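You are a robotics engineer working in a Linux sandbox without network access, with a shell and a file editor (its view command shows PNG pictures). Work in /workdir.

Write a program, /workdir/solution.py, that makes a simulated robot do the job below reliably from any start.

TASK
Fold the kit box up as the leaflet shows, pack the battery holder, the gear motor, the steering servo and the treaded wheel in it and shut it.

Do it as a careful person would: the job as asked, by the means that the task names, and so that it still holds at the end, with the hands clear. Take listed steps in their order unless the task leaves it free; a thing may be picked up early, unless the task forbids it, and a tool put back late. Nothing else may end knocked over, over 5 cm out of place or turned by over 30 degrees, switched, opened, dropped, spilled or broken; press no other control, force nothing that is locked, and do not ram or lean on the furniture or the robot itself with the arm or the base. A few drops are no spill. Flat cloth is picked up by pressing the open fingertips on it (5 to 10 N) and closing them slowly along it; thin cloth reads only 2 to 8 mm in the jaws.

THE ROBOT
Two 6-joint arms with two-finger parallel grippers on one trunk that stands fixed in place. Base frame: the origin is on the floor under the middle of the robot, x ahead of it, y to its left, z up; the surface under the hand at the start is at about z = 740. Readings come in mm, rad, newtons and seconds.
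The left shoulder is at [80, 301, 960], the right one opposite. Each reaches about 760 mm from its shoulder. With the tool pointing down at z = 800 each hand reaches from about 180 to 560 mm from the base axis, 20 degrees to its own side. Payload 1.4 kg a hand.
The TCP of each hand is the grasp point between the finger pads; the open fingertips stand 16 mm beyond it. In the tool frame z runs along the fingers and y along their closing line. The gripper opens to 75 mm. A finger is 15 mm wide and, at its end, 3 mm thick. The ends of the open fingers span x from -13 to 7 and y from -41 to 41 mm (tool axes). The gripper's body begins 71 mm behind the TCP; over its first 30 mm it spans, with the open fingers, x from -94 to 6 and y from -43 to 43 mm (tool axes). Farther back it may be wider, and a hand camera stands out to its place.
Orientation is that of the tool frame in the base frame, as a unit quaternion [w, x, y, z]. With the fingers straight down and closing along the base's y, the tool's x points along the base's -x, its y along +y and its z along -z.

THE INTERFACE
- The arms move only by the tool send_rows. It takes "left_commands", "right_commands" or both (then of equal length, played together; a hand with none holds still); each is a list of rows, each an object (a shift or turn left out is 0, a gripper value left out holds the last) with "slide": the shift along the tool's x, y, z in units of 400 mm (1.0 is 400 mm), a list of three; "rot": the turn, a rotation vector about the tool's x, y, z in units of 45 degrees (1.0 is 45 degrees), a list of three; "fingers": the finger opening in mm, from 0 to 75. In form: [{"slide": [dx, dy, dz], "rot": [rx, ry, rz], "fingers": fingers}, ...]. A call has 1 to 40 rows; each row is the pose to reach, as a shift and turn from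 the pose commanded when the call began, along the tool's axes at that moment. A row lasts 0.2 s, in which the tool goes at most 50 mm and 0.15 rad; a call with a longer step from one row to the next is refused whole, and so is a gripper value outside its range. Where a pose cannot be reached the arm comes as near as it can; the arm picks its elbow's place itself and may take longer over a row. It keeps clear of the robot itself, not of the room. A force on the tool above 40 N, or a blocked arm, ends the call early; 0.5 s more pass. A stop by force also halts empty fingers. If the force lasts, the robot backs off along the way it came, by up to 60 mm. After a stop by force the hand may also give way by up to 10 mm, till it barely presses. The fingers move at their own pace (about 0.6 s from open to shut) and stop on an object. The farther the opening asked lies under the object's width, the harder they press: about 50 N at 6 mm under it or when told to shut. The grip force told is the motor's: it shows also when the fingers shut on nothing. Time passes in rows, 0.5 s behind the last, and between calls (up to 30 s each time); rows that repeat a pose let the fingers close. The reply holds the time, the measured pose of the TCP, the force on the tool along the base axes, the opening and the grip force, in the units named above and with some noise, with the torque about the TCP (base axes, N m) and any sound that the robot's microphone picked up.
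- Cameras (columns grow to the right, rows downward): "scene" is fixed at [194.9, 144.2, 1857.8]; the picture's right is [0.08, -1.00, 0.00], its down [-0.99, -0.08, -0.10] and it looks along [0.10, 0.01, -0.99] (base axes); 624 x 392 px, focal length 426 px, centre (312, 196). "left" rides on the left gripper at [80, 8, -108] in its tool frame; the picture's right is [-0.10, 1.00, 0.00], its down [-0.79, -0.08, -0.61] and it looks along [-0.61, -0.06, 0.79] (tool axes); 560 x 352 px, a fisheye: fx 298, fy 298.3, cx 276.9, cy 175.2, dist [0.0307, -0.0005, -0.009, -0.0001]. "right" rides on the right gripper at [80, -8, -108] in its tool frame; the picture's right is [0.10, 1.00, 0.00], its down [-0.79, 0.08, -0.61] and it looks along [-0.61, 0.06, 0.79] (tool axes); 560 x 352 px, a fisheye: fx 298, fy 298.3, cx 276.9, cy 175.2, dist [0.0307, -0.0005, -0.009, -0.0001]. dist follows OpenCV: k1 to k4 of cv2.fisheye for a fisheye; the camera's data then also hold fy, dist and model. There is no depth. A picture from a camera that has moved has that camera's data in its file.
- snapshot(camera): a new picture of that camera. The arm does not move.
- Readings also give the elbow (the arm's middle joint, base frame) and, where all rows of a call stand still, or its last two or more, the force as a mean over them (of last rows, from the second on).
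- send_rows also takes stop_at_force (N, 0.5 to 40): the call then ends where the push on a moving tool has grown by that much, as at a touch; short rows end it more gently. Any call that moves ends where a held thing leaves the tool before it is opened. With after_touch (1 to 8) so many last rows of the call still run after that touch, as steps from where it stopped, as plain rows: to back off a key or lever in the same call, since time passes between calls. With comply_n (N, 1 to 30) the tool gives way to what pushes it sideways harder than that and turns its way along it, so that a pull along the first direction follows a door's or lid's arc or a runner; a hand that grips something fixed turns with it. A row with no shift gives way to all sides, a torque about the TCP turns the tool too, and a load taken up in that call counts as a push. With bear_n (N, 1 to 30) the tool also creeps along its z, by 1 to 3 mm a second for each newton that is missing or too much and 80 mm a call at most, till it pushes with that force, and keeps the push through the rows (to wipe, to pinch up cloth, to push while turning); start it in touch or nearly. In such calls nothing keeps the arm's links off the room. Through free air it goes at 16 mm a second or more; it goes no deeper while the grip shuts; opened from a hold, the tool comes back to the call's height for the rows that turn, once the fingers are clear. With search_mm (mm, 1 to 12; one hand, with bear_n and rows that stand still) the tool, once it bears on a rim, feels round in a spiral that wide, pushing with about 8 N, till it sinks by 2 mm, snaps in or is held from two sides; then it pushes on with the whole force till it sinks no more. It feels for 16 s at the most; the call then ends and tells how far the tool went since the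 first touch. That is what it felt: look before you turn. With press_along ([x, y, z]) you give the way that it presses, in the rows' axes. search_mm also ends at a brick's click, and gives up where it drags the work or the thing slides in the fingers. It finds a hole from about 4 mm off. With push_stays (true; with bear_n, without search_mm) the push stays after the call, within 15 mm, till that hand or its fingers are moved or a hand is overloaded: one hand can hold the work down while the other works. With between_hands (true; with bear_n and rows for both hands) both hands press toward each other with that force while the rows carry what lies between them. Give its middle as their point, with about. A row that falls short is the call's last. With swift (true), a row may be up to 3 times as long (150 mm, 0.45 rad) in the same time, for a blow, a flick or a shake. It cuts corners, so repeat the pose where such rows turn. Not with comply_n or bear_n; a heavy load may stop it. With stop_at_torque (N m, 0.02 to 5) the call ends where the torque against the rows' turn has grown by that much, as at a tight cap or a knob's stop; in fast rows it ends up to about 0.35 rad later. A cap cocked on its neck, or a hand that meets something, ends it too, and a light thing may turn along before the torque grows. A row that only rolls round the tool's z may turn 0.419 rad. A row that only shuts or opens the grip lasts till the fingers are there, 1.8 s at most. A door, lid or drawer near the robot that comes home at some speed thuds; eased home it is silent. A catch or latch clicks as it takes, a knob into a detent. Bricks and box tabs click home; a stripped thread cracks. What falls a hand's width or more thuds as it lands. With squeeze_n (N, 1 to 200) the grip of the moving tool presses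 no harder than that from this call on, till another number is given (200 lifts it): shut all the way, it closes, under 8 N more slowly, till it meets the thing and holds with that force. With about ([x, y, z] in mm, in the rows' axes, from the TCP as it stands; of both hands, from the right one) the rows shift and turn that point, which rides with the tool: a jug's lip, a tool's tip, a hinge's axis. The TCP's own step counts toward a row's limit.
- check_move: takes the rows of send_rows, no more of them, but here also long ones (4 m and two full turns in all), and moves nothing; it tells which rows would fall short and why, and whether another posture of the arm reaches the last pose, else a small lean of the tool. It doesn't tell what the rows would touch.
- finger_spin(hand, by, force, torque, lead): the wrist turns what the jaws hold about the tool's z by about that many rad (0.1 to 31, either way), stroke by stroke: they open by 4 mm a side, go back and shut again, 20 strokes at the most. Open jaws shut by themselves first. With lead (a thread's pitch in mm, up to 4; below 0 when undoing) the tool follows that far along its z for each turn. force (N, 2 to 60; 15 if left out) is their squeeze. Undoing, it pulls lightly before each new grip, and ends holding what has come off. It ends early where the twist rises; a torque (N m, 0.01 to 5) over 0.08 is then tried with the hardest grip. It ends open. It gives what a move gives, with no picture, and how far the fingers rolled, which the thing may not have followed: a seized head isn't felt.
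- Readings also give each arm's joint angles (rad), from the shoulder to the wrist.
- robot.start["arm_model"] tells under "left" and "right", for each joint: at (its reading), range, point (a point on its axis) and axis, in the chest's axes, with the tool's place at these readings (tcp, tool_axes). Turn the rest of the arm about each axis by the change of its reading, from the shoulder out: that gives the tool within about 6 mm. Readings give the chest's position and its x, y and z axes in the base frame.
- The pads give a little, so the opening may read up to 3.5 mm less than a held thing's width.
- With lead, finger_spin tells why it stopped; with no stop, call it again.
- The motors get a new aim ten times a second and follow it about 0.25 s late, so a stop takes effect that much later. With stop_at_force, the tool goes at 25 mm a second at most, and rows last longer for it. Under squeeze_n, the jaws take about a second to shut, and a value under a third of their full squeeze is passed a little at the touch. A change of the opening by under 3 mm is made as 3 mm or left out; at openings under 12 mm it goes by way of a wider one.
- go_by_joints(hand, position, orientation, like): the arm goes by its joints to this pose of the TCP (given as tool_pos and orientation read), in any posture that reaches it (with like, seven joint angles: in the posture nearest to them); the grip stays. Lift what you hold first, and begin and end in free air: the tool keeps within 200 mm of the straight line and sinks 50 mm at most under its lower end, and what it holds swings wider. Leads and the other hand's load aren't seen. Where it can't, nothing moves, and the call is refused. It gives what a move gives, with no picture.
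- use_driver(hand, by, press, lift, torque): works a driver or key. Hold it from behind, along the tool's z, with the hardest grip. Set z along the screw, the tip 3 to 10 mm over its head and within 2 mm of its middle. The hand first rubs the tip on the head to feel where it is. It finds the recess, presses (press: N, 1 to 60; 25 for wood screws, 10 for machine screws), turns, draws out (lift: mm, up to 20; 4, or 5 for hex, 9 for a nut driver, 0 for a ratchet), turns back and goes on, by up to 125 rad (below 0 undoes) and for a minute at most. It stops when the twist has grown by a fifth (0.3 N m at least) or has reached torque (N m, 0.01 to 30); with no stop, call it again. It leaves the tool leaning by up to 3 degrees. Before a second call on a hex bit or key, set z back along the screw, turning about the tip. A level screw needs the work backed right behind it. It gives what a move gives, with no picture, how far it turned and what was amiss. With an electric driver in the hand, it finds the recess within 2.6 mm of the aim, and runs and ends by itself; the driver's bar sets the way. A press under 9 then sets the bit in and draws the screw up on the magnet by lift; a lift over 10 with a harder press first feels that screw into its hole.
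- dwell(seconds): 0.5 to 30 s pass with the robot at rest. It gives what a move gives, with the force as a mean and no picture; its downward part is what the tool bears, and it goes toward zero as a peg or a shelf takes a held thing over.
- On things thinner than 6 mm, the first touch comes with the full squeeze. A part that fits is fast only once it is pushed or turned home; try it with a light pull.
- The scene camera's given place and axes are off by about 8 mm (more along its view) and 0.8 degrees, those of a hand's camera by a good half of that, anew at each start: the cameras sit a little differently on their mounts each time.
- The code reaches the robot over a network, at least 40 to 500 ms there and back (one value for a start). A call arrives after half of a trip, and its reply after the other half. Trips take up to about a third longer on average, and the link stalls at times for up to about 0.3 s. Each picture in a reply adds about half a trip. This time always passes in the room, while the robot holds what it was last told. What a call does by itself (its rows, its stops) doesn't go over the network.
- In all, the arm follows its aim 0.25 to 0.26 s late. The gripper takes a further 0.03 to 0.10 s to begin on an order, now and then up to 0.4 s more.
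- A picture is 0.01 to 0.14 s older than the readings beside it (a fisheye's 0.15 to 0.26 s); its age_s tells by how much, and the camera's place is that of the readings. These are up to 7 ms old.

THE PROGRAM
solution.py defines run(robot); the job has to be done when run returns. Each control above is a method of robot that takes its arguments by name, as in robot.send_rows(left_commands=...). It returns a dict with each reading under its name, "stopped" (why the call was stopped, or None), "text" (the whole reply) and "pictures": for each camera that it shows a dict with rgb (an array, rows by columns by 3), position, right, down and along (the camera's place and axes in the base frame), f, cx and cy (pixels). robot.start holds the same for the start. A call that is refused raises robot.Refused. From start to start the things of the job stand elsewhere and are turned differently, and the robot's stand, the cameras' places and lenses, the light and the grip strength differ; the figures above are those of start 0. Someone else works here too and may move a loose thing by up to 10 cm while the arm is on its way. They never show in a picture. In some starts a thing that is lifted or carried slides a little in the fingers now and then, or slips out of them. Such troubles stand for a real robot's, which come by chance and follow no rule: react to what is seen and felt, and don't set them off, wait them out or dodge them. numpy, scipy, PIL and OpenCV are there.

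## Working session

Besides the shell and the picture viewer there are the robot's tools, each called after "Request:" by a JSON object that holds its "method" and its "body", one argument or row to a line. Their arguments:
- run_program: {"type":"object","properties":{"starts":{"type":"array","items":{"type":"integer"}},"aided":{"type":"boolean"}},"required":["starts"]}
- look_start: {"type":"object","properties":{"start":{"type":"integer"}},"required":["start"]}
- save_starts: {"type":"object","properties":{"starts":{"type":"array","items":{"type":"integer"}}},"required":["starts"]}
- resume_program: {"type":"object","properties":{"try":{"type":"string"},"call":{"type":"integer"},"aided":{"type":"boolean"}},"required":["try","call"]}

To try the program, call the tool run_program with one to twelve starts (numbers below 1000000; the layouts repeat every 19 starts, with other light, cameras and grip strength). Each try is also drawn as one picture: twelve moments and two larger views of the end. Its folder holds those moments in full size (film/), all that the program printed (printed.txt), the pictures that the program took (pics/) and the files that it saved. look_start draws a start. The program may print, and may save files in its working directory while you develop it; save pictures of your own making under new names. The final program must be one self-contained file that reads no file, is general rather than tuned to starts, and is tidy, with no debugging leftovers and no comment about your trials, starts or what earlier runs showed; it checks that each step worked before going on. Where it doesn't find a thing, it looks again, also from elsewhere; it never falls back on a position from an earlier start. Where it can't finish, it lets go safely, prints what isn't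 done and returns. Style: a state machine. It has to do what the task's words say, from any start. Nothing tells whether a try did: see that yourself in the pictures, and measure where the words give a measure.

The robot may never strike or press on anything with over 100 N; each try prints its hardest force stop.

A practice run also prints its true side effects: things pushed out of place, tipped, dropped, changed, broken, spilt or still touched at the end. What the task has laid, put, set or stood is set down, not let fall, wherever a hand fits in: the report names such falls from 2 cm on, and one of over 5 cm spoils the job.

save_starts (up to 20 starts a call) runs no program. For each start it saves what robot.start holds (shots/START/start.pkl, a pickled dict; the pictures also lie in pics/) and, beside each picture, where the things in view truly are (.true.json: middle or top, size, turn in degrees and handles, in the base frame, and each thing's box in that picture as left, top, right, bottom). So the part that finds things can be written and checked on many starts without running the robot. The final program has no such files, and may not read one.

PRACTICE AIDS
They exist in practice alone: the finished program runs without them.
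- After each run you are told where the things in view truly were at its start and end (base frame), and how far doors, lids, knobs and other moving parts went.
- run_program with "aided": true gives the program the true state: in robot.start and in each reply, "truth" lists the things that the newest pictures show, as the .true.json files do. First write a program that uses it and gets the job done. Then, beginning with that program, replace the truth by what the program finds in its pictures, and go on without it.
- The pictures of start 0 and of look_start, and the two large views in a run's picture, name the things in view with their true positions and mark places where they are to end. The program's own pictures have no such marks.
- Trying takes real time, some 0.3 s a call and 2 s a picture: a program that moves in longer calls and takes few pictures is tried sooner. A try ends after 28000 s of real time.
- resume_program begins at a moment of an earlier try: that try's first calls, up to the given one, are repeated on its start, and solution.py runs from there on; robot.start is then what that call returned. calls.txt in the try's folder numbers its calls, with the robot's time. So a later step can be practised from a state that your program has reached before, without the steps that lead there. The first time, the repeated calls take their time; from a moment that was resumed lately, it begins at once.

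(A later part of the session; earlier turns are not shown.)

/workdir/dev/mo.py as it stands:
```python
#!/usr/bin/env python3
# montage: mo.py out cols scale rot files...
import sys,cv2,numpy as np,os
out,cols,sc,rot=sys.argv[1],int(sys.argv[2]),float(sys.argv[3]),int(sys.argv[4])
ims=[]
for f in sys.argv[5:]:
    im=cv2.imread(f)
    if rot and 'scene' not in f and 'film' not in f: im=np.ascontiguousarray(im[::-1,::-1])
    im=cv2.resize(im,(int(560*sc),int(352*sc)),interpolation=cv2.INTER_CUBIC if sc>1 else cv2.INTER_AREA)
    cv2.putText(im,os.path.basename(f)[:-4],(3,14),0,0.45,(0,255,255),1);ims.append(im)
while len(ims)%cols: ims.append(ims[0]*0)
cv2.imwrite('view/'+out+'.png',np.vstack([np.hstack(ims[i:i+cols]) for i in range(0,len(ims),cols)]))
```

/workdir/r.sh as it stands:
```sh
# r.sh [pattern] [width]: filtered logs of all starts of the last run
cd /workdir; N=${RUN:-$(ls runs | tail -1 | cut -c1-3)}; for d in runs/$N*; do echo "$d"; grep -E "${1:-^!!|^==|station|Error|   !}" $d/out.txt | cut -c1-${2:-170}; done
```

Request:
{"method": "run_program", "body": {
  "starts": [37,25,26,19,20,27,30,32],
  "aided": true
}}

```text
start 37: the program ran to its end; ended at 1115 s after 451 calls; force stops 0; side effects: none; picture: runs/101_start37/film.png
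truly, at the start (base frame, mm): kit box middle [513.0, 57.0, 741.0], turned 15.0 degrees; battery holder middle [694.0, -358.0, 749.0], turned 42.0 degrees; kit box inside top [513.0, 58.0, 743.0], turned 15.0 degrees; gear motor middle [471.0, 306.0, 752.0], turned 48.0 degrees; steering servo middle [614.0, 319.0, 749.0], turned 90.0 degrees; treaded wheel middle [297.0, -175.0, 749.0], turned 145.0 degrees; kit box left front ear middle [435.0, -76.0, 741.0], turned to -0.0 degrees (shut 90.0, open 0.0); kit box left side middle [406.0, 28.0, 741.0], turned to -0.0 degrees (shut 90.0, open 0.0); kit box front wall middle [541.0, -45.0, 741.0], turned to -0.0 degrees (shut 90.0, open 0.0); kit box wall top middle [548.0, -72.0, 741.0], turned to 0.0 degrees (shut 90.0, open 0.0); kit box inner wall middle [555.0, -98.0, 741.0], turned to 0.0 degrees (shut 90.0, open 0.0); kit box left back ear middle [379.0, 129.0, 741.0], turned to 0.0 degrees (shut 90.0, open 0.0); kit box lid flap middle [434.0, 348.0, 741.0], turned to 0.0 degrees (shut 90.0, open 0.0); kit box left lid wing middle [362.0, 232.0, 741.0], turned to 0.0 degrees (shut 90.0, open 0.0); kit box back wall middle [486.0, 159.0, 741.0], turned to -0.0 degrees (shut 90.0, open 0.0); kit box lid middle [459.0, 256.0, 741.0], turned to 0.0 degrees (shut 90.0, open 0.0)
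truly, at the end (base frame, mm): kit box inside top [389.0, -122.0, 743.0], turned 4.0 degrees; steering servo middle [423.0, -81.0, 752.0], turned 3.0 degrees; kit box wall top middle [394.0, -202.0, 790.0], turned to 79.9 degrees (shut 90.0, open 0.0); kit box front wall middle [394.0, -205.0, 766.0], turned to 89.5 degrees (shut 90.0, open 0.0); kit box lid flap middle [393.0, -193.0, 763.0], turned to 84.7 degrees (shut 90.0, open 0.0); kit box left side middle [302.0, -129.0, 766.0], turned to 89.7 degrees (shut 90.0, open 0.0); kit box left lid wing middle [311.0, -123.0, 768.0], turned to 101.8 degrees (shut 90.0, open 0.0); kit box lid middle [389.0, -116.0, 786.0], turned to 94.9 degrees (shut 90.0, open 0.0); kit box right side middle [475.0, -118.0, 766.0], turned to 89.7 degrees (shut 90.0, open 0.0); kit box back wall middle [384.0, -41.0, 766.0], turned to 87.6 degrees (shut 90.0, open 0.0)
truly, parts that move: kit box left front ear turns from 90 (shut) to 0 (open) degrees: -0 at the start, -44.8 to 165.7 on the way, 89.6 at the end; kit box left side turns from 90 (shut) to 0 (open) degrees: -0 at the start, -0 to 153.3 on the way, 89.7 at the end; kit box front wall turns from 90 (shut) to 0 (open) degrees: -0 at the start, -0.1 to 90.6 on the way, 89.5 at the end; kit box wall top turns from 90 (shut) to 0 (open) degrees: 0 at the start, 0 to 100.5 on the way, 79.9 at the end; kit box inner wall turns from 90 (shut) to 0 (open) degrees: 0 at the start, -0.1 to 115.6 on the way, 99.2 at the end; kit box left back ear turns from 90 (shut) to 0 (open) degrees: 0 at the start, -45.3 to 164 on the way, 89.9 at the end; kit box lid flap turns from 90 (shut) to 0 (open) degrees: 0 at the start, 0 to 120.8 on the way, 84.7 at the end; kit box left lid wing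 turns from 90 (shut) to 0 (open) degrees: 0 at the start, 0 to 172 on the way, 101.8 at the end
The box is folded, packed and shut.

start 25: the program ran to its end; ended at 1217 s after 460 calls; force stops 0; side effects: none; picture: runs/101_start25/film.png
truly, at the start (base frame, mm): kit box middle [349.0, -22.0, 741.0], turned 22.0 degrees; battery holder middle [587.0, -40.0, 749.0], turned -9.0 degrees; kit box inside top [349.0, -20.0, 743.0], turned 22.0 degrees; gear motor middle [445.0, 316.0, 749.0], turned 58.0 degrees; steering servo middle [370.0, 442.0, 749.0], turned -134.0 degrees; treaded wheel middle [561.0, -131.0, 749.0], turned 112.0 degrees; kit box right lid wing middle [362.0, 210.0, 741.0], turned to 0.0 degrees (shut 90.0, open 0.0); kit box lid middle [271.0, 169.0, 741.0], turned to -0.0 degrees (shut 90.0, open 0.0); kit box left front ear middle [288.0, -163.0, 741.0], turned to -0.0 degrees (shut 90.0, open 0.0); kit box left side middle [247.0, -64.0, 741.0], turned to 0.0 degrees (shut 90.0, open 0.0); kit box front wall middle [390.0, -120.0, 741.0], turned to -0.0 degrees (shut 90.0, open 0.0); kit box wall top middle [400.0, -145.0, 741.0], turned to -0.0 degrees (shut 90.0, open 0.0); kit box lid flap middle [234.0, 257.0, 741.0], turned to 0.0 degrees (shut 90.0, open 0.0); kit box right back ear middle [411.0, 117.0, 741.0], turned to 0.0 degrees (shut 90.0, open 0.0); kit box inner wall middle [410.0, -170.0, 741.0], turned to 0.0 degrees (shut 90.0, open 0.0); kit box back wall middle [309.0, 76.0, 741.0], turned to -0.0 degrees (shut 90.0, open 0.0)
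truly, at the end (base frame, mm): kit box inside top [391.0, -115.0, 743.0], turned 2.0 degrees; steering servo middle [347.0, -82.0, 752.0], turned -176.0 degrees; kit box wall top middle [394.0, -195.0, 790.0], turned to 79.8 degrees (shut 90.0, open 0.0); kit box front wall middle [394.0, -199.0, 766.0], turned to 89.5 degrees (shut 90.0, open 0.0); kit box lid flap middle [393.0, -187.0, 763.0], turned to 84.8 degrees (shut 90.0, open 0.0); kit box left side middle [304.0, -120.0, 766.0], turned to 89.7 degrees (shut 90.0, open 0.0); kit box left lid wing middle [313.0, -115.0, 768.0], turned to 102.0 degrees (shut 90.0, open 0.0); kit box lid middle [391.0, -110.0, 786.0], turned to 94.9 degrees (shut 90.0, open 0.0); kit box right side middle [477.0, -114.0, 766.0], turned to 89.7 degrees (shut 90.0, open 0.0); kit box back wall middle [388.0, -34.0, 766.0], turned to 87.6 degrees (shut 90.0, open 0.0)
truly, parts that move: kit box right lid wing turns from 90 (shut) to 0 (open) degrees: 0 at the start, 0 to 172 on the way, 101.9 at the end; kit box lid turns from 90 (shut) to 0 (open) degrees: -0 at the start, -0.5 to 94.9 on the way, 94.9 at the end; kit box left front ear turns from 90 (shut) to 0 (open) degrees: -0 at the start, -42.4 to 165.9 on the way, 89.6 at the end; kit box left side turns from 90 (shut) to 0 (open) degrees: 0 at the start, 0 to 152.5 on the way, 89.7 at the end; kit box front wall turns from 90 (shut) to 0 (open) degrees: -0 at the start, -0.1 to 90.9 on the way, 89.5 at the end; kit box wall top turns from 90 (shut) to 0 (open) degrees: -0 at the start, -0 to 96.8 on the way, 79.8 at the end; kit box lid flap turns from 90 (shut) to 0 (open) degrees: 0 at the start, 0 to 110.3 on the way, 84.8 at the end; kit box right back ear turns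 from 90 (shut) to 0 (open) degrees: 0 at the start, -48.8 to 161.5 on the way, 93.5 at the end
The box is folded, packed and shut.

start 26: the program ran to its end; ended at 1051 s after 415 calls; force stops 0; side effects: none; picture: runs/101_start26/film.png
truly, at the start (base frame, mm): kit box middle [386.0, -74.0, 741.0], turned 17.0 degrees; battery holder middle [578.0, -62.0, 749.0], turned -168.0 degrees; kit box inside top [386.0, -72.0, 743.0], turned 17.0 degrees; gear motor middle [306.0, 424.0, 749.0], turned 121.0 degrees; steering servo middle [638.0, 294.0, 749.0], turned -3.0 degrees; treaded wheel middle [590.0, -221.0, 749.0], turned 167.0 degrees; kit box lid flap middle [300.0, 216.0, 741.0], turned to 0.0 degrees (shut 90.0, open 0.0); kit box lid middle [328.0, 124.0, 741.0], turned to 0.0 degrees (shut 90.0, open 0.0); kit box right lid wing middle [423.0, 155.0, 741.0], turned to 0.0 degrees (shut 90.0, open 0.0); kit box left side middle [280.0, -105.0, 741.0], turned to 0.0 degrees (shut 90.0, open 0.0); kit box left lid wing middle [230.0, 98.0, 741.0], turned to 0.0 degrees (shut 90.0, open 0.0); kit box back wall middle [356.0, 28.0, 741.0], turned to -0.0 degrees (shut 90.0, open 0.0); kit box left front ear middle [311.0, -208.0, 741.0], turned to -0.0 degrees (shut 90.0, open 0.0); kit box right back ear middle [462.0, 58.0, 741.0], turned to 0.0 degrees (shut 90.0, open 0.0); kit box front wall middle [417.0, -175.0, 741.0], turned to -0.0 degrees (shut 90.0, open 0.0); kit box left back ear middle [251.0, -4.0, 741.0], turned to 0.0 degrees (shut 90.0, open 0.0)
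truly, at the end (base frame, mm): kit box inside top [392.0, -110.0, 743.0], turned 6.0 degrees; steering servo middle [350.0, -76.0, 752.0], turned 8.0 degrees; kit box wall top middle [401.0, -190.0, 790.0], turned to 80.9 degrees (shut 90.0, open 0.0); kit box front wall middle [401.0, -193.0, 766.0], turned to 89.5 degrees (shut 90.0, open 0.0); kit box lid flap middle [400.0, -182.0, 763.0], turned to 84.8 degrees (shut 90.0, open 0.0); kit box left side middle [306.0, -121.0, 766.0], turned to 89.7 degrees (shut 90.0, open 0.0); kit box left lid wing middle [314.0, -116.0, 768.0], turned to 101.7 degrees (shut 90.0, open 0.0); kit box lid middle [391.0, -105.0, 786.0], turned to 94.9 degrees (shut 90.0, open 0.0); kit box right side middle [478.0, -103.0, 766.0], turned to 89.7 degrees (shut 90.0, open 0.0); kit box back wall middle [383.0, -30.0, 766.0], turned to 87.6 degrees (shut 90.0, open 0.0)
truly, parts that move: kit box lid flap turns from 90 (shut) to 0 (open) degrees: 0 at the start, 0 to 111.3 on the way, 84.8 at the end; kit box lid turns from 90 (shut) to 0 (open) degrees: 0 at the start, -0.4 to 94.9 on the way, 94.9 at the end; kit box right lid wing turns from 90 (shut) to 0 (open) degrees: 0 at the start, 0 to 172 on the way, 101.7 at the end; kit box left side turns from 90 (shut) to 0 (open) degrees: 0 at the start, 0 to 156 on the way, 89.7 at the end; kit box left lid wing turns from 90 (shut) to 0 (open) degrees: 0 at the start, 0 to 172 on the way, 101.7 at the end; kit box back wall turns from 90 (shut) to 0 (open) degrees: -0 at the start, -6 to 90.6 on the way, 87.6 at the end; kit box left front ear turns from 90 (shut) to 0 (open) degrees: -0 at the start, -59.5 to 166.4 on the way, 89.6 at the end; kit box right back ear turns from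 90 (shut) to 0 (open) degrees: 0 at the start, -38.3 to 156.3 on the way, 89.5 at the end
The box is folded, packed and shut.

start 19: the program ran to its end; ended at 1179 s after 463 calls; force stops 0; side effects: none; picture: runs/101_start19/film.png
truly, at the start (base frame, mm): kit box middle [368.0, 117.0, 741.0], turned -30.0 degrees; battery holder middle [573.0, 13.0, 749.0], turned -137.0 degrees; kit box inside top [369.0, 119.0, 743.0], turned -30.0 degrees; gear motor middle [367.0, 530.0, 749.0], turned 68.0 degrees; steering servo middle [587.0, 440.0, 749.0], turned 14.0 degrees; treaded wheel middle [261.0, -211.0, 749.0], turned 151.0 degrees; kit box wall top middle [301.0, 2.0, 741.0], turned to -0.0 degrees (shut 90.0, open 0.0); kit box inner wall middle [287.0, -21.0, 741.0], turned to 0.0 degrees (shut 90.0, open 0.0); kit box front wall middle [315.0, 26.0, 741.0], turned to -0.0 degrees (shut 90.0, open 0.0); kit box left back ear middle [325.0, 264.0, 741.0], turned to 0.0 degrees (shut 90.0, open 0.0); kit box left front ear middle [218.0, 80.0, 741.0], turned to -0.0 degrees (shut 90.0, open 0.0); kit box left lid wing middle [386.0, 349.0, 741.0], turned to 0.0 degrees (shut 90.0, open 0.0); kit box right front ear middle [409.0, -31.0, 741.0], turned to -0.0 degrees (shut 90.0, open 0.0); kit box left side middle [272.0, 173.0, 741.0], turned to 0.0 degrees (shut 90.0, open 0.0); kit box back wall middle [421.0, 209.0, 741.0], turned to -0.0 degrees (shut 90.0, open 0.0); kit box lid middle [472.0, 295.0, 741.0], turned to 0.0 degrees (shut 90.0, open 0.0)
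truly, at the end (base frame, mm): kit box middle [390.0, -119.0, 741.0], turned 3.0 degrees; battery holder middle [426.0, -155.0, 752.0], turned -178.0 degrees; kit box inside top [390.0, -117.0, 743.0], turned 3.0 degrees; gear motor middle [414.0, -71.0, 752.0], turned 2.0 degrees; steering servo middle [348.0, -82.0, 752.0], turned 2.0 degrees; kit box wall top middle [394.0, -197.0, 790.0], turned to 80.4 degrees (shut 90.0, open 0.0); kit box front wall middle [394.0, -201.0, 766.0], turned to 89.5 degrees (shut 90.0, open 0.0); kit box inner wall middle [394.0, -194.0, 767.0], turned to 98.7 degrees (shut 90.0, open 0.0); kit box lid flap middle [393.0, -189.0, 763.0], turned to 84.7 degrees (shut 90.0, open 0.0); kit box left side middle [304.0, -123.0, 766.0], turned to 89.7 degrees (shut 90.0, open 0.0); kit box left lid wing middle [312.0, -118.0, 768.0], turned to 101.8 degrees (shut 90.0, open 0.0); kit box lid middle [390.0, -112.0, 786.0], turned to 94.9 degrees (shut 90.0, open 0.0); kit box left back ear middle [327.0, -43.0, 766.0], turned to 89.6 degrees (shut 90.0, open 0.0); kit box right lid wing middle [468.0, -111.0, 768.0], turned to 101.8 degrees (shut 90.0, open 0.0); kit box right side middle [477.0, -115.0, 766.0], turned to 89.7 degrees (shut 90.0, open 0.0); kit box back wall middle [387.0, -36.0, 766.0], turned to 87.6 degrees (shut 90.0, open 0.0)
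truly, parts that move: kit box wall top turns from 90 (shut) to 0 (open) degrees: -0 at the start, -0 to 101.3 on the way, 80.4 at the end; kit box inner wall turns from 90 (shut) to 0 (open) degrees: 0 at the start, -0.1 to 113.9 on the way, 98.7 at the end; kit box front wall turns from 90 (shut) to 0 (open) degrees: -0 at the start, -0.1 to 90.8 on the way, 89.5 at the end; kit box left back ear turns from 90 (shut) to 0 (open) degrees: 0 at the start, -72.1 to 164.8 on the way, 89.6 at the end; kit box left front ear turns from 90 (shut) to 0 (open) degrees: -0 at the start, -72.1 to 166.3 on the way, 89.6 at the end; kit box left lid wing turns from 90 (shut) to 0 (open) degrees: 0 at the start, 0 to 172 on the way, 101.8 at the end; kit box right front ear turns from 90 (shut) to 0 (open) degrees: -0 at the start, -49.3 to 163.9 on the way, 89.9 at the end; kit box left side turns from 90 (shut) to 0 (open) degrees: 0 at the start, 0 to 159 on the way, 89.7 at the end
The box is folded, packed and shut.

start 20: the program ran to its end; ended at 221 s after 111 calls; force stops 0; side effects: none; picture: runs/101_start20/film.png
truly, at the start (base frame, mm): kit box middle [306.0, -58.0, 741.0], turned 33.0 degrees; battery holder middle [518.0, -86.0, 749.0], turned -89.0 degrees; kit box inside top [305.0, -56.0, 743.0], turned 33.0 degrees; gear motor middle [324.0, 287.0, 749.0], turned 41.0 degrees; steering servo middle [413.0, 170.0, 749.0], turned 109.0 degrees; treaded wheel middle [225.0, -349.0, 749.0], turned 178.0 degrees; kit box right back ear middle [340.0, 91.0, 741.0], turned to 0.0 degrees (shut 90.0, open 0.0); kit box right lid wing middle [275.0, 172.0, 741.0], turned to 0.0 degrees (shut 90.0, open 0.0); kit box back wall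 middle [248.0, 30.0, 741.0], turned to -0.0 degrees (shut 90.0, open 0.0); kit box lid middle [192.0, 114.0, 741.0], turned to -0.0 degrees (shut 90.0, open 0.0); kit box left front ear middle [273.0, -208.0, 741.0], turned to -0.0 degrees (shut 90.0, open 0.0); kit box front wall middle [364.0, -146.0, 741.0], turned to -0.0 degrees (shut 90.0, open 0.0); kit box right side middle [398.0, 3.0, 741.0], turned to 0.0 degrees (shut 90.0, open 0.0); kit box left side middle [214.0, -119.0, 741.0], turned to 0.0 degrees (shut 90.0, open 0.0); kit box wall top middle [379.0, -169.0, 741.0], turned to -0.0 degrees (shut 90.0, open 0.0); kit box inner wall middle [394.0, -191.0, 741.0], turned to -0.0 degrees (shut 90.0, open 0.0)
truly, at the end (base frame, mm): kit box middle [306.0, -58.0, 741.0], turned 33.0 degrees; battery holder middle [491.0, -400.0, 749.0], turned -14.0 degrees; kit box inside top [305.0, -56.0, 743.0], turned 33.0 degrees; gear motor middle [324.0, 287.0, 749.0], turned 41.0 degrees; steering servo middle [352.0, 384.0, 749.0], turned -165.0 degrees; treaded wheel middle [225.0, -349.0, 749.0], turned 178.0 degrees; kit box left front ear middle [273.0, -208.0, 741.0], turned to -0.0 degrees (shut 90.0, open 0.0); kit box left side middle [214.0, -119.0, 741.0], turned to 0.0 degrees (shut 90.0, open 0.0); kit box inner wall middle [394.0, -191.0, 741.0], turned to -0.0 degrees (shut 90.0, open 0.0); kit box wall top middle [379.0, -169.0, 741.0], turned to -0.0 degrees (shut 90.0, open 0.0); kit box front wall middle [364.0, -146.0, 741.0], turned to -0.0 degrees (shut 90.0, open 0.0); kit box right lid wing middle [275.0, 172.0, 741.0], turned to 0.0 degrees (shut 90.0, open 0.0); kit box lid flap middle [140.0, 194.0, 741.0], turned to 0.0 degrees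 (shut 90.0, open 0.0); kit box left back ear middle [156.0, -31.0, 741.0], turned to 0.0 degrees (shut 90.0, open 0.0); kit box lid middle [192.0, 114.0, 741.0], turned to -0.0 degrees (shut 90.0, open 0.0); kit box right front ear middle [457.0, -87.0, 741.0], turned to -0.0 degrees (shut 90.0, open 0.0)
truly, parts that move: kit box right back ear turns from 90 (shut) to 0 (open) degrees: 0 at the start, 0 to 0 on the way, 0 at the end; kit box right lid wing turns from 90 (shut) to 0 (open) degrees: 0 at the start, 0 to 0 on the way, 0 at the end; kit box back wall turns from 90 (shut) to 0 (open) degrees: -0 at the start, -0 to -0 on the way, -0 at the end; kit box lid turns from 90 (shut) to 0 (open) degrees: -0 at the start, -0 to -0 on the way, -0 at the end; kit box left front ear turns from 90 (shut) to 0 (open) degrees: -0 at the start, -0 to -0 on the way, -0 at the end; kit box front wall turns from 90 (shut) to 0 (open) degrees: -0 at the start, -0 to -0 on the way, -0 at the end; kit box right side turns from 90 (shut) to 0 (open) degrees: 0 at the start, 0 to 0 on the way, 0 at the end; kit box left side turns from 90 (shut) to 0 (open) degrees: 0 at the start, 0 to 0 on the way, 0 at the end

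start 27: the program ran to its end; ended at 1136 s after 496 calls; force stops 0; side effects: none; picture: runs/101_start27/film.png
truly, at the start (base frame, mm): kit box middle [416.0, -180.0, 741.0], turned -10.0 degrees; battery holder middle [605.0, -352.0, 749.0], turned -123.0 degrees; kit box inside top [416.0, -178.0, 743.0], turned -10.0 degrees; gear motor middle [567.0, 303.0, 749.0], turned 147.0 degrees; steering servo middle [572.0, 213.0, 749.0], turned 2.0 degrees; treaded wheel middle [482.0, -431.0, 749.0], turned 70.0 degrees; kit box inner wall middle [389.0, -338.0, 741.0], turned to 0.0 degrees (shut 90.0, open 0.0); kit box wall top middle [394.0, -311.0, 741.0], turned to -0.0 degrees (shut 90.0, open 0.0); kit box left front ear middle [289.0, -268.0, 741.0], turned to -0.0 degrees (shut 90.0, open 0.0); kit box front wall middle [398.0, -284.0, 741.0], turned to -0.0 degrees (shut 90.0, open 0.0); kit box lid flap middle [466.0, 118.0, 741.0], turned to 0.0 degrees (shut 90.0, open 0.0); kit box right front ear middle [507.0, -304.0, 741.0], turned to -0.0 degrees (shut 90.0, open 0.0); kit box left lid wing middle [351.0, 43.0, 741.0], turned to 0.0 degrees (shut 90.0, open 0.0)
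truly, at the end (base frame, mm): kit box middle [392.0, -110.0, 741.0], turned 3.0 degrees; battery holder middle [427.0, -147.0, 752.0], turned -177.0 degrees; kit box inside top [392.0, -109.0, 743.0], turned 3.0 degrees; gear motor middle [424.0, -63.0, 752.0], turned -176.0 degrees; steering servo middle [350.0, -75.0, 752.0], turned 4.0 degrees; kit box wall top middle [397.0, -189.0, 790.0], turned to 79.8 degrees (shut 90.0, open 0.0); kit box front wall middle [397.0, -192.0, 766.0], turned to 89.5 degrees (shut 90.0, open 0.0); kit box inner wall middle [397.0, -185.0, 767.0], turned to 99.3 degrees (shut 90.0, open 0.0); kit box lid flap middle [396.0, -181.0, 763.0], turned to 84.7 degrees (shut 90.0, open 0.0); kit box left side middle [306.0, -116.0, 766.0], turned to 89.7 degrees (shut 90.0, open 0.0); kit box left lid wing middle [314.0, -110.0, 768.0], turned to 101.7 degrees (shut 90.0, open 0.0); kit box lid middle [392.0, -103.0, 786.0], turned to 94.9 degrees (shut 90.0, open 0.0); kit box right front ear middle [454.0, -185.0, 766.0], turned to 89.6 degrees (shut 90.0, open 0.0); kit box left back ear middle [328.0, -36.0, 766.0], turned to 89.8 degrees (shut 90.0, open 0.0); kit box right lid wing middle [470.0, -101.0, 768.0], turned to 101.4 degrees (shut 90.0, open 0.0); kit box right side middle [479.0, -105.0, 766.0], turned to 89.7 degrees (shut 90.0, open 0.0)
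truly, parts that move: kit box inner wall turns from 90 (shut) to 0 (open) degrees: 0 at the start, -0.1 to 118.8 on the way, 99.3 at the end; kit box wall top turns from 90 (shut) to 0 (open) degrees: -0 at the start, -0 to 97.8 on the way, 79.8 at the end; kit box left front ear turns from 90 (shut) to 0 (open) degrees: -0 at the start, -39.1 to 166.5 on the way, 89.6 at the end; kit box front wall turns from 90 (shut) to 0 (open) degrees: -0 at the start, -0.1 to 90.9 on the way, 89.5 at the end; kit box lid flap turns from 90 (shut) to 0 (open) degrees: 0 at the start, 0 to 115.8 on the way, 84.7 at the end; kit box right front ear turns from 90 (shut) to 0 (open) degrees: -0 at the start, -41.5 to 162.6 on the way, 89.6 at the end; kit box left lid wing turns from 90 (shut) to 0 (open) degrees: 0 at the start, 0 to 172 on the way, 101.7 at the end; kit box lid turns from 90 (shut) to 0 (open) degrees: 0 at the start, -0.5 to 94.9 on the way, 94.9 at the end
The box is folded, packed and shut.

start 30: the program ran to its end; ended at 1162 s after 519 calls; force stops 0; side effects: none; picture: runs/101_start30/film.png
truly, at the start (base frame, mm): kit box middle [316.0, -47.0, 741.0], turned -5.0 degrees; battery holder middle [518.0, -151.0, 749.0], turned 113.0 degrees; kit box inside top [316.0, -45.0, 743.0], turned -5.0 degrees; gear motor middle [518.0, 145.0, 749.0], turned 96.0 degrees; steering servo middle [361.0, 411.0, 749.0], turned -29.0 degrees; treaded wheel middle [278.0, -344.0, 749.0], turned -60.0 degrees; kit box inner wall middle [303.0, -206.0, 741.0], turned to 0.0 degrees (shut 90.0, open 0.0); kit box wall top middle [305.0, -179.0, 741.0], turned to -0.0 degrees (shut 90.0, open 0.0); kit box right front ear middle [418.0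, -163.0, 741.0], turned to -0.0 degrees (shut 90.0, open 0.0); kit box front wall middle [308.0, -152.0, 741.0], turned to -0.0 degrees (shut 90.0, open 0.0); kit box right side middle [426.0, -55.0, 741.0], turned to 0.0 degrees (shut 90.0, open 0.0); kit box left back ear middle [214.0, 67.0, 741.0], turned to 0.0 degrees (shut 90.0, open 0.0); kit box back wall middle [324.0, 59.0, 741.0], turned to -0.0 degrees (shut 90.0, open 0.0); kit box left front ear middle [197.0, -145.0, 741.0], turned to -0.0 degrees (shut 90.0, open 0.0); kit box left lid wing middle [232.0, 170.0, 741.0], turned to 0.0 degrees (shut 90.0, open 0.0); kit box lid middle [332.0, 159.0, 741.0], turned to 0.0 degrees (shut 90.0, open 0.0)
truly, at the end (base frame, mm): kit box middle [388.0, -117.0, 741.0], turned 2.0 degrees; battery holder middle [423.0, -153.0, 752.0], turned 2.0 degrees; kit box inside top [388.0, -115.0, 743.0], turned 2.0 degrees; gear motor middle [420.0, -69.0, 752.0], turned -178.0 degrees; steering servo middle [349.0, -77.0, 752.0], turned 3.0 degrees; kit box wall top middle [391.0, -195.0, 790.0], turned to 79.9 degrees (shut 90.0, open 0.0); kit box front wall middle [391.0, -198.0, 766.0], turned to 89.5 degrees (shut 90.0, open 0.0); kit box inner wall middle [390.0, -191.0, 767.0], turned to 99.1 degrees (shut 90.0, open 0.0); kit box lid flap middle [390.0, -187.0, 763.0], turned to 84.8 degrees (shut 90.0, open 0.0); kit box left side middle [302.0, -119.0, 766.0], turned to 89.7 degrees (shut 90.0, open 0.0); kit box left lid wing middle [310.0, -114.0, 768.0], turned to 101.5 degrees (shut 90.0, open 0.0); kit box lid middle [388.0, -110.0, 786.0], turned to 94.9 degrees (shut 90.0, open 0.0); kit box left back ear middle [326.0, -40.0, 766.0], turned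 to 89.8 degrees (shut 90.0, open 0.0); kit box right lid wing middle [466.0, -110.0, 768.0], turned to 101.7 degrees (shut 90.0, open 0.0); kit box right side middle [475.0, -114.0, 766.0], turned to 89.7 degrees (shut 90.0, open 0.0); kit box back wall middle [386.0, -34.0, 766.0], turned to 87.6 degrees (shut 90.0, open 0.0)
truly, parts that move: kit box inner wall turns from 90 (shut) to 0 (open) degrees: 0 at the start, -0.7 to 113.6 on the way, 99.1 at the end; kit box wall top turns from 90 (shut) to 0 (open) degrees: -0 at the start, -0 to 100.1 on the way, 79.9 at the end; kit box right front ear turns from 90 (shut) to 0 (open) degrees: -0 at the start, -53.1 to 163.8 on the way, 89.6 at the end; kit box front wall turns from 90 (shut) to 0 (open) degrees: -0 at the start, -0.1 to 90.8 on the way, 89.5 at the end; kit box right side turns from 90 (shut) to 0 (open) degrees: 0 at the start, 0 to 153.3 on the way, 89.7 at the end; kit box left back ear turns from 90 (shut) to 0 (open) degrees: 0 at the start, -42.5 to 163.2 on the way, 89.8 at the end; kit box back wall turns from 90 (shut) to 0 (open) degrees: -0 at the start, -5.4 to 90.6 on the way, 87.6 at the end; kit box left front ear turns from 90 (shut) to 0 (open) degrees: -0 at the start, -42.1 to 164.6 on the way, 89.6 at the end
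The box is folded, packed and shut.

start 32: the program ran to its end; ended at 777 s after 309 calls; force stops 0; side effects: kit box is still touched; kit box roll is still touched; kit box inner is still touched; picture: runs/101_start32/film.png
truly, at the start (base frame, mm): kit box middle [306.0, -70.0, 741.0], turned 5.0 degrees; battery holder middle [505.0, -280.0, 749.0], turned 95.0 degrees; kit box inside top [306.0, -68.0, 743.0], turned 5.0 degrees; gear motor middle [423.0, 422.0, 749.0], turned 116.0 degrees; steering servo middle [307.0, 381.0, 749.0], turned 22.0 degrees; treaded wheel middle [506.0, -183.0, 749.0], turned -101.0 degrees; kit box lid middle [289.0, 136.0, 741.0], turned to 0.0 degrees (shut 90.0, open 0.0); kit box back wall middle [298.0, 35.0, 741.0], turned to -0.0 degrees (shut 90.0, open 0.0); kit box right lid wing middle [389.0, 147.0, 741.0], turned to 0.0 degrees (shut 90.0, open 0.0); kit box lid flap middle [281.0, 231.0, 741.0], turned to 0.0 degrees (shut 90.0, open 0.0); kit box left lid wing middle [189.0, 130.0, 741.0], turned to 0.0 degrees (shut 90.0, open 0.0); kit box right back ear middle [408.0, 44.0, 741.0], turned to 0.0 degrees (shut 90.0, open 0.0); kit box left back ear middle [188.0, 26.0, 741.0], turned to 0.0 degrees (shut 90.0, open 0.0); kit box right side middle [417.0, -61.0, 741.0], turned to 0.0 degrees (shut 90.0, open 0.0); kit box left side middle [196.0, -79.0, 741.0], turned to 0.0 degrees (shut 90.0, open 0.0); kit box inner wall middle [320.0, -230.0, 741.0], turned to 0.0 degrees (shut 90.0, open 0.0)
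truly, at the end (base frame, mm): kit box middle [379.0, -188.0, 741.0], turned 4.0 degrees; battery holder middle [487.0, -413.0, 749.0], turned -17.0 degrees; kit box inside top [378.0, -186.0, 743.0], turned 4.0 degrees; gear motor middle [423.0, 422.0, 749.0], turned 116.0 degrees; steering servo middle [333.0, 387.0, 749.0], turned 17.0 degrees; treaded wheel middle [289.0, -435.0, 749.0], turned -115.0 degrees; kit box inner wall middle [382.0, -237.0, 791.0], turned to 22.0 degrees (shut 90.0, open 0.0); kit box wall top middle [384.0, -264.0, 791.0], turned to 68.4 degrees (shut 90.0, open 0.0); kit box front wall middle [384.0, -268.0, 766.0], turned to 92.4 degrees (shut 90.0, open 0.0); kit box left front ear middle [313.0, -248.0, 767.0], turned to 140.2 degrees (shut 90.0, open 0.0); kit box back wall middle [372.0, -82.0, 741.0], turned to 0.0 degrees (shut 90.0, open 0.0); kit box left side middle [291.0, -194.0, 766.0], turned to 86.3 degrees (shut 90.0, open 0.0); kit box right side middle [466.0, -182.0, 766.0], turned to 86.3 degrees (shut 90.0, open 0.0); kit box left back ear middle [284.0, -89.0, 765.0], turned to 0.1 degrees (shut 90.0, open 0.0); kit box right back ear middle [475.0, -81.0, 764.0], turned to -34.1 degrees (shut 90.0, open 0.0); kit box lid middle [365.0, 18.0, 741.0], turned to -0.0 degrees (shut 90.0, open 0.0)
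truly, parts that move: kit box lid turns from 90 (shut) to 0 (open) degrees: 0 at the start, 0 to 2.4 on the way, -0 at the end; kit box back wall turns from 90 (shut) to 0 (open) degrees: -0 at the start, -2.8 to 0.4 on the way, 0 at the end; kit box right lid wing turns from 90 (shut) to 0 (open) degrees: 0 at the start, 0 to 0.1 on the way, 0.1 at the end; kit box lid flap turns from 90 (shut) to 0 (open) degrees: 0 at the start, 0 to 0.1 on the way, 0.1 at the end; kit box left lid wing turns from 90 (shut) to 0 (open) degrees: 0 at the start, 0 to 0.1 on the way, 0.1 at the end; kit box right back ear turns from 90 (shut) to 0 (open) degrees: 0 at the start, -67.2 to 0.2 on the way, -34.1 at the end; kit box left back ear turns from 90 (shut) to 0 (open) degrees: 0 at the start, 0 to 0.1 on the way, 0.1 at the end; kit box right side turns from 90 (shut) to 0 (open) degrees: 0 at the start, 0 to 157.5 on the way, 86.3 at the end
```

```bash
cd /workdir; sh r.sh "^!!|== END|Error" 190
```

```text
runs/101_start19
!! TROUBLE pack the steering servo does not show in the box ['pack', 'pack_part', 'check'] 
== END 0 left back=88 lid=95 flap=85
runs/101_start20
!! TROUBLE fold_sides the treaded wheel is not where it was ['bring_to_station', 'lay_aside', 'move_part', 'pick_up'] 
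!! TROUBLE fold_sides the treaded wheel is not where it was ['bring_to_station', 'lay_aside', 'move_part', 'pick_up'] 
!! TROUBLE fold_sides the treaded wheel is not where it was ['bring_to_station', 'lay_aside', 'move_part', 'pick_up'] 
runs/101_start25
!! TROUBLE fold_sides the gear motor is not where it was ['bring_to_station', 'lay_aside', 'move_part', 'pick_up'] 
== END 0 left lid=95 flap=85 back=88
runs/101_start26
== END 0 left flap=85 lid=95 back=88
runs/101_start27
!! TROUBLE pack the battery holder is not held well ['pack', 'pack_part', 'move_part', 'pick_up'] 
!! TROUBLE pack the steering servo does not show in the box ['pack', 'pack_part', 'check'] 
== END 0 left flap=85 lid=95 back=88
runs/101_start30
!! TROUBLE pack the steering servo does not show in the box ['pack', 'pack_part', 'check'] 
== END 0 left back=88 lid=95 flap=85
runs/101_start32
!! TROUBLE fold_sides a move was cut short ['fold_sides', 'crease_in_stages', 'bend', 'go'] 
!! TROUBLE fold_front the right hand is held up ['fold_front', 'held_at', 'roll_front', 'follow'] 
!! TROUBLE fold_front the right hand is held up ['fold_front', 'held_at', 'roll_front', 'follow'] 
runs/101_start37
== END 0 left flap=85 back=88 lid=95
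```

```bash
cd /workdir && grep -E "^!!" -B3 runs/101_start20/out.txt | cut -c1-150 | head -8;  grep -E "^!!" -B4 runs/101_start2[57]/out.txt | cut -c25-190 | head -18; grep -E "^!! TROUBLE fold_sides" -B9 runs/101_start32/out.txt | cut -c1-150; P=runs/101_start20/pics; python3 dev/mo.py b 2 .9 1 $(ls $P/*right.png | tail -2 | head -1) runs/101_start19/look$(grep "^!!" -B2 runs/101_start19/out.txt | grep -o "^L[0-9]*" | cut -c2-)r.png
```

```text
#47 r still_there -228,-195,95 e1,-1,-0 r0,0,-0 F0,0,-1 o74 
   part treaded wheel 222,-349 moved -1,0,0 -0 98 right (0, 0)
#49 r pick_up -229,-195,36 e0,0,0 r0,0,-0 F-1,0,-1 o74 
!! TROUBLE fold_sides the treaded wheel is not where it was ['bring_to_station', 'lay_aside', 'move_part', 'pick_up'] 
--
#76 r still_there -227,-194,95 e0,0,1 r0,0,0 F0,0,-1 o74 
   part treaded wheel 222,-349 moved 0,-1,0 -0 94 right (345, 0)
#78 r pick_up -228,-195,36 e-2,0,0 r0,0,0 F0,0,-1 o74 
-#20 l still_there 217,276,95 e-1,1,3 r0,0,-0 F3,1,-0 o75 
-   part gear motor 448,313 moved 3,-1,0 -6 120 left (180, 0)
-*22 l pick_up 219,274,36 e-1,2,0 r0,0,0 F1,1,-1 o46 motor=400,378,749,62,0
-#23 l pick_up 219,274,36 e-1,0,-1 r0,0,-0 F2,-1,-1 o46 
:!! TROUBLE fold_sides the gear motor is not where it was ['bring_to_station', 'lay_aside', 'move_part', 'pick_up'] 

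-#333 pin r e-3,0,-2 cmd-q 3,9,-3,-10,4,4 > 3,6,0,-8,5,4 cmd-aim 2,9,-3,1,3,1 elbow 46,46
-#334 r pick_up 199,-255,39 e-1,0,-2 r0,0,0 F-3,1,-0 o56 
-#335 r pick_up 199,-255,13 e-1,1,-1 r0,1,-0 F4,0,-1 o56 
-#336 r pick_up 199,-255,13 e2,0,-1 r0,0,-0 F3,-1,-2 o0/3 
:!! TROUBLE pack the battery holder is not held well ['pack', 'pack_part', 'move_part', 'pick_up'] 

-#432 l park -113,442,230 e0,-1,1 r0,0,-0 F-2,0,0 o75 
-#433 r inspect -15,-10,150 e0,0,-1 r0,0,-0 F2,1,-1 o75 
-L434 r inspect 222/1.00/-62 d0,-1,-0 r0,0,0 boxerr1,-1,0 be- 87~3(93) top 75~2(80)
-   inside holder 32,-38,95 motor 35,45,112
:!! TROUBLE pack the steering servo does not show in the box ['pack', 'pack_part', 'check'] 
#95 pin r e2,-1,0 cmd-q 1,3,4,-4,2,5 > 1,3,4,-4,2,5 cmd-aim -1,7,-2,-1,3,2 elbow 132,132
L96 r crease_in_stages 185/0.99/-103 d0,0,1 r0,0,0 boxerr0,-6,-0 s- 49~2(48)
#97 r bend -89,-50,14 e0,1,1 r0,0,-0 F-1,-1,-1 o75 
#98 r bend -89,-50,6 e-2,1,-1 r0,0,0 F1,-1,-27 o75 
#99 r bend -89,-50,6 e5,1,-1 r0,-1,0 F6,-1,-26 o67 
   ! send_rows ['stopped in row 22 (right hand): the arm was blocked (hand on something outside)
#101 pin l e-1,2,-1 cmd-q -1,-3,-2,4,-3,-0 > -1,-3,-2,4,-3,-0 cmd-aim -2,-2,-1,5,2,-3 elbow 111,111
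#102 pin r e-26,-8,26 cmd-q -7,49,-4,-370,-10,-65 > -7,48,-5,-379,-10,-66 cmd-aim -4,47,-12,-290,-5,-56 elbow 90,90
*102 r bend -90,-58,37 e0,0,0 r0,0,0 F-1,-1,-0 o24 box=380,-168,741,4,0 s-=72
!! TROUBLE fold_sides a move was cut short ['fold_sides', 'crease_in_stages', 'bend', 'go'] 
```

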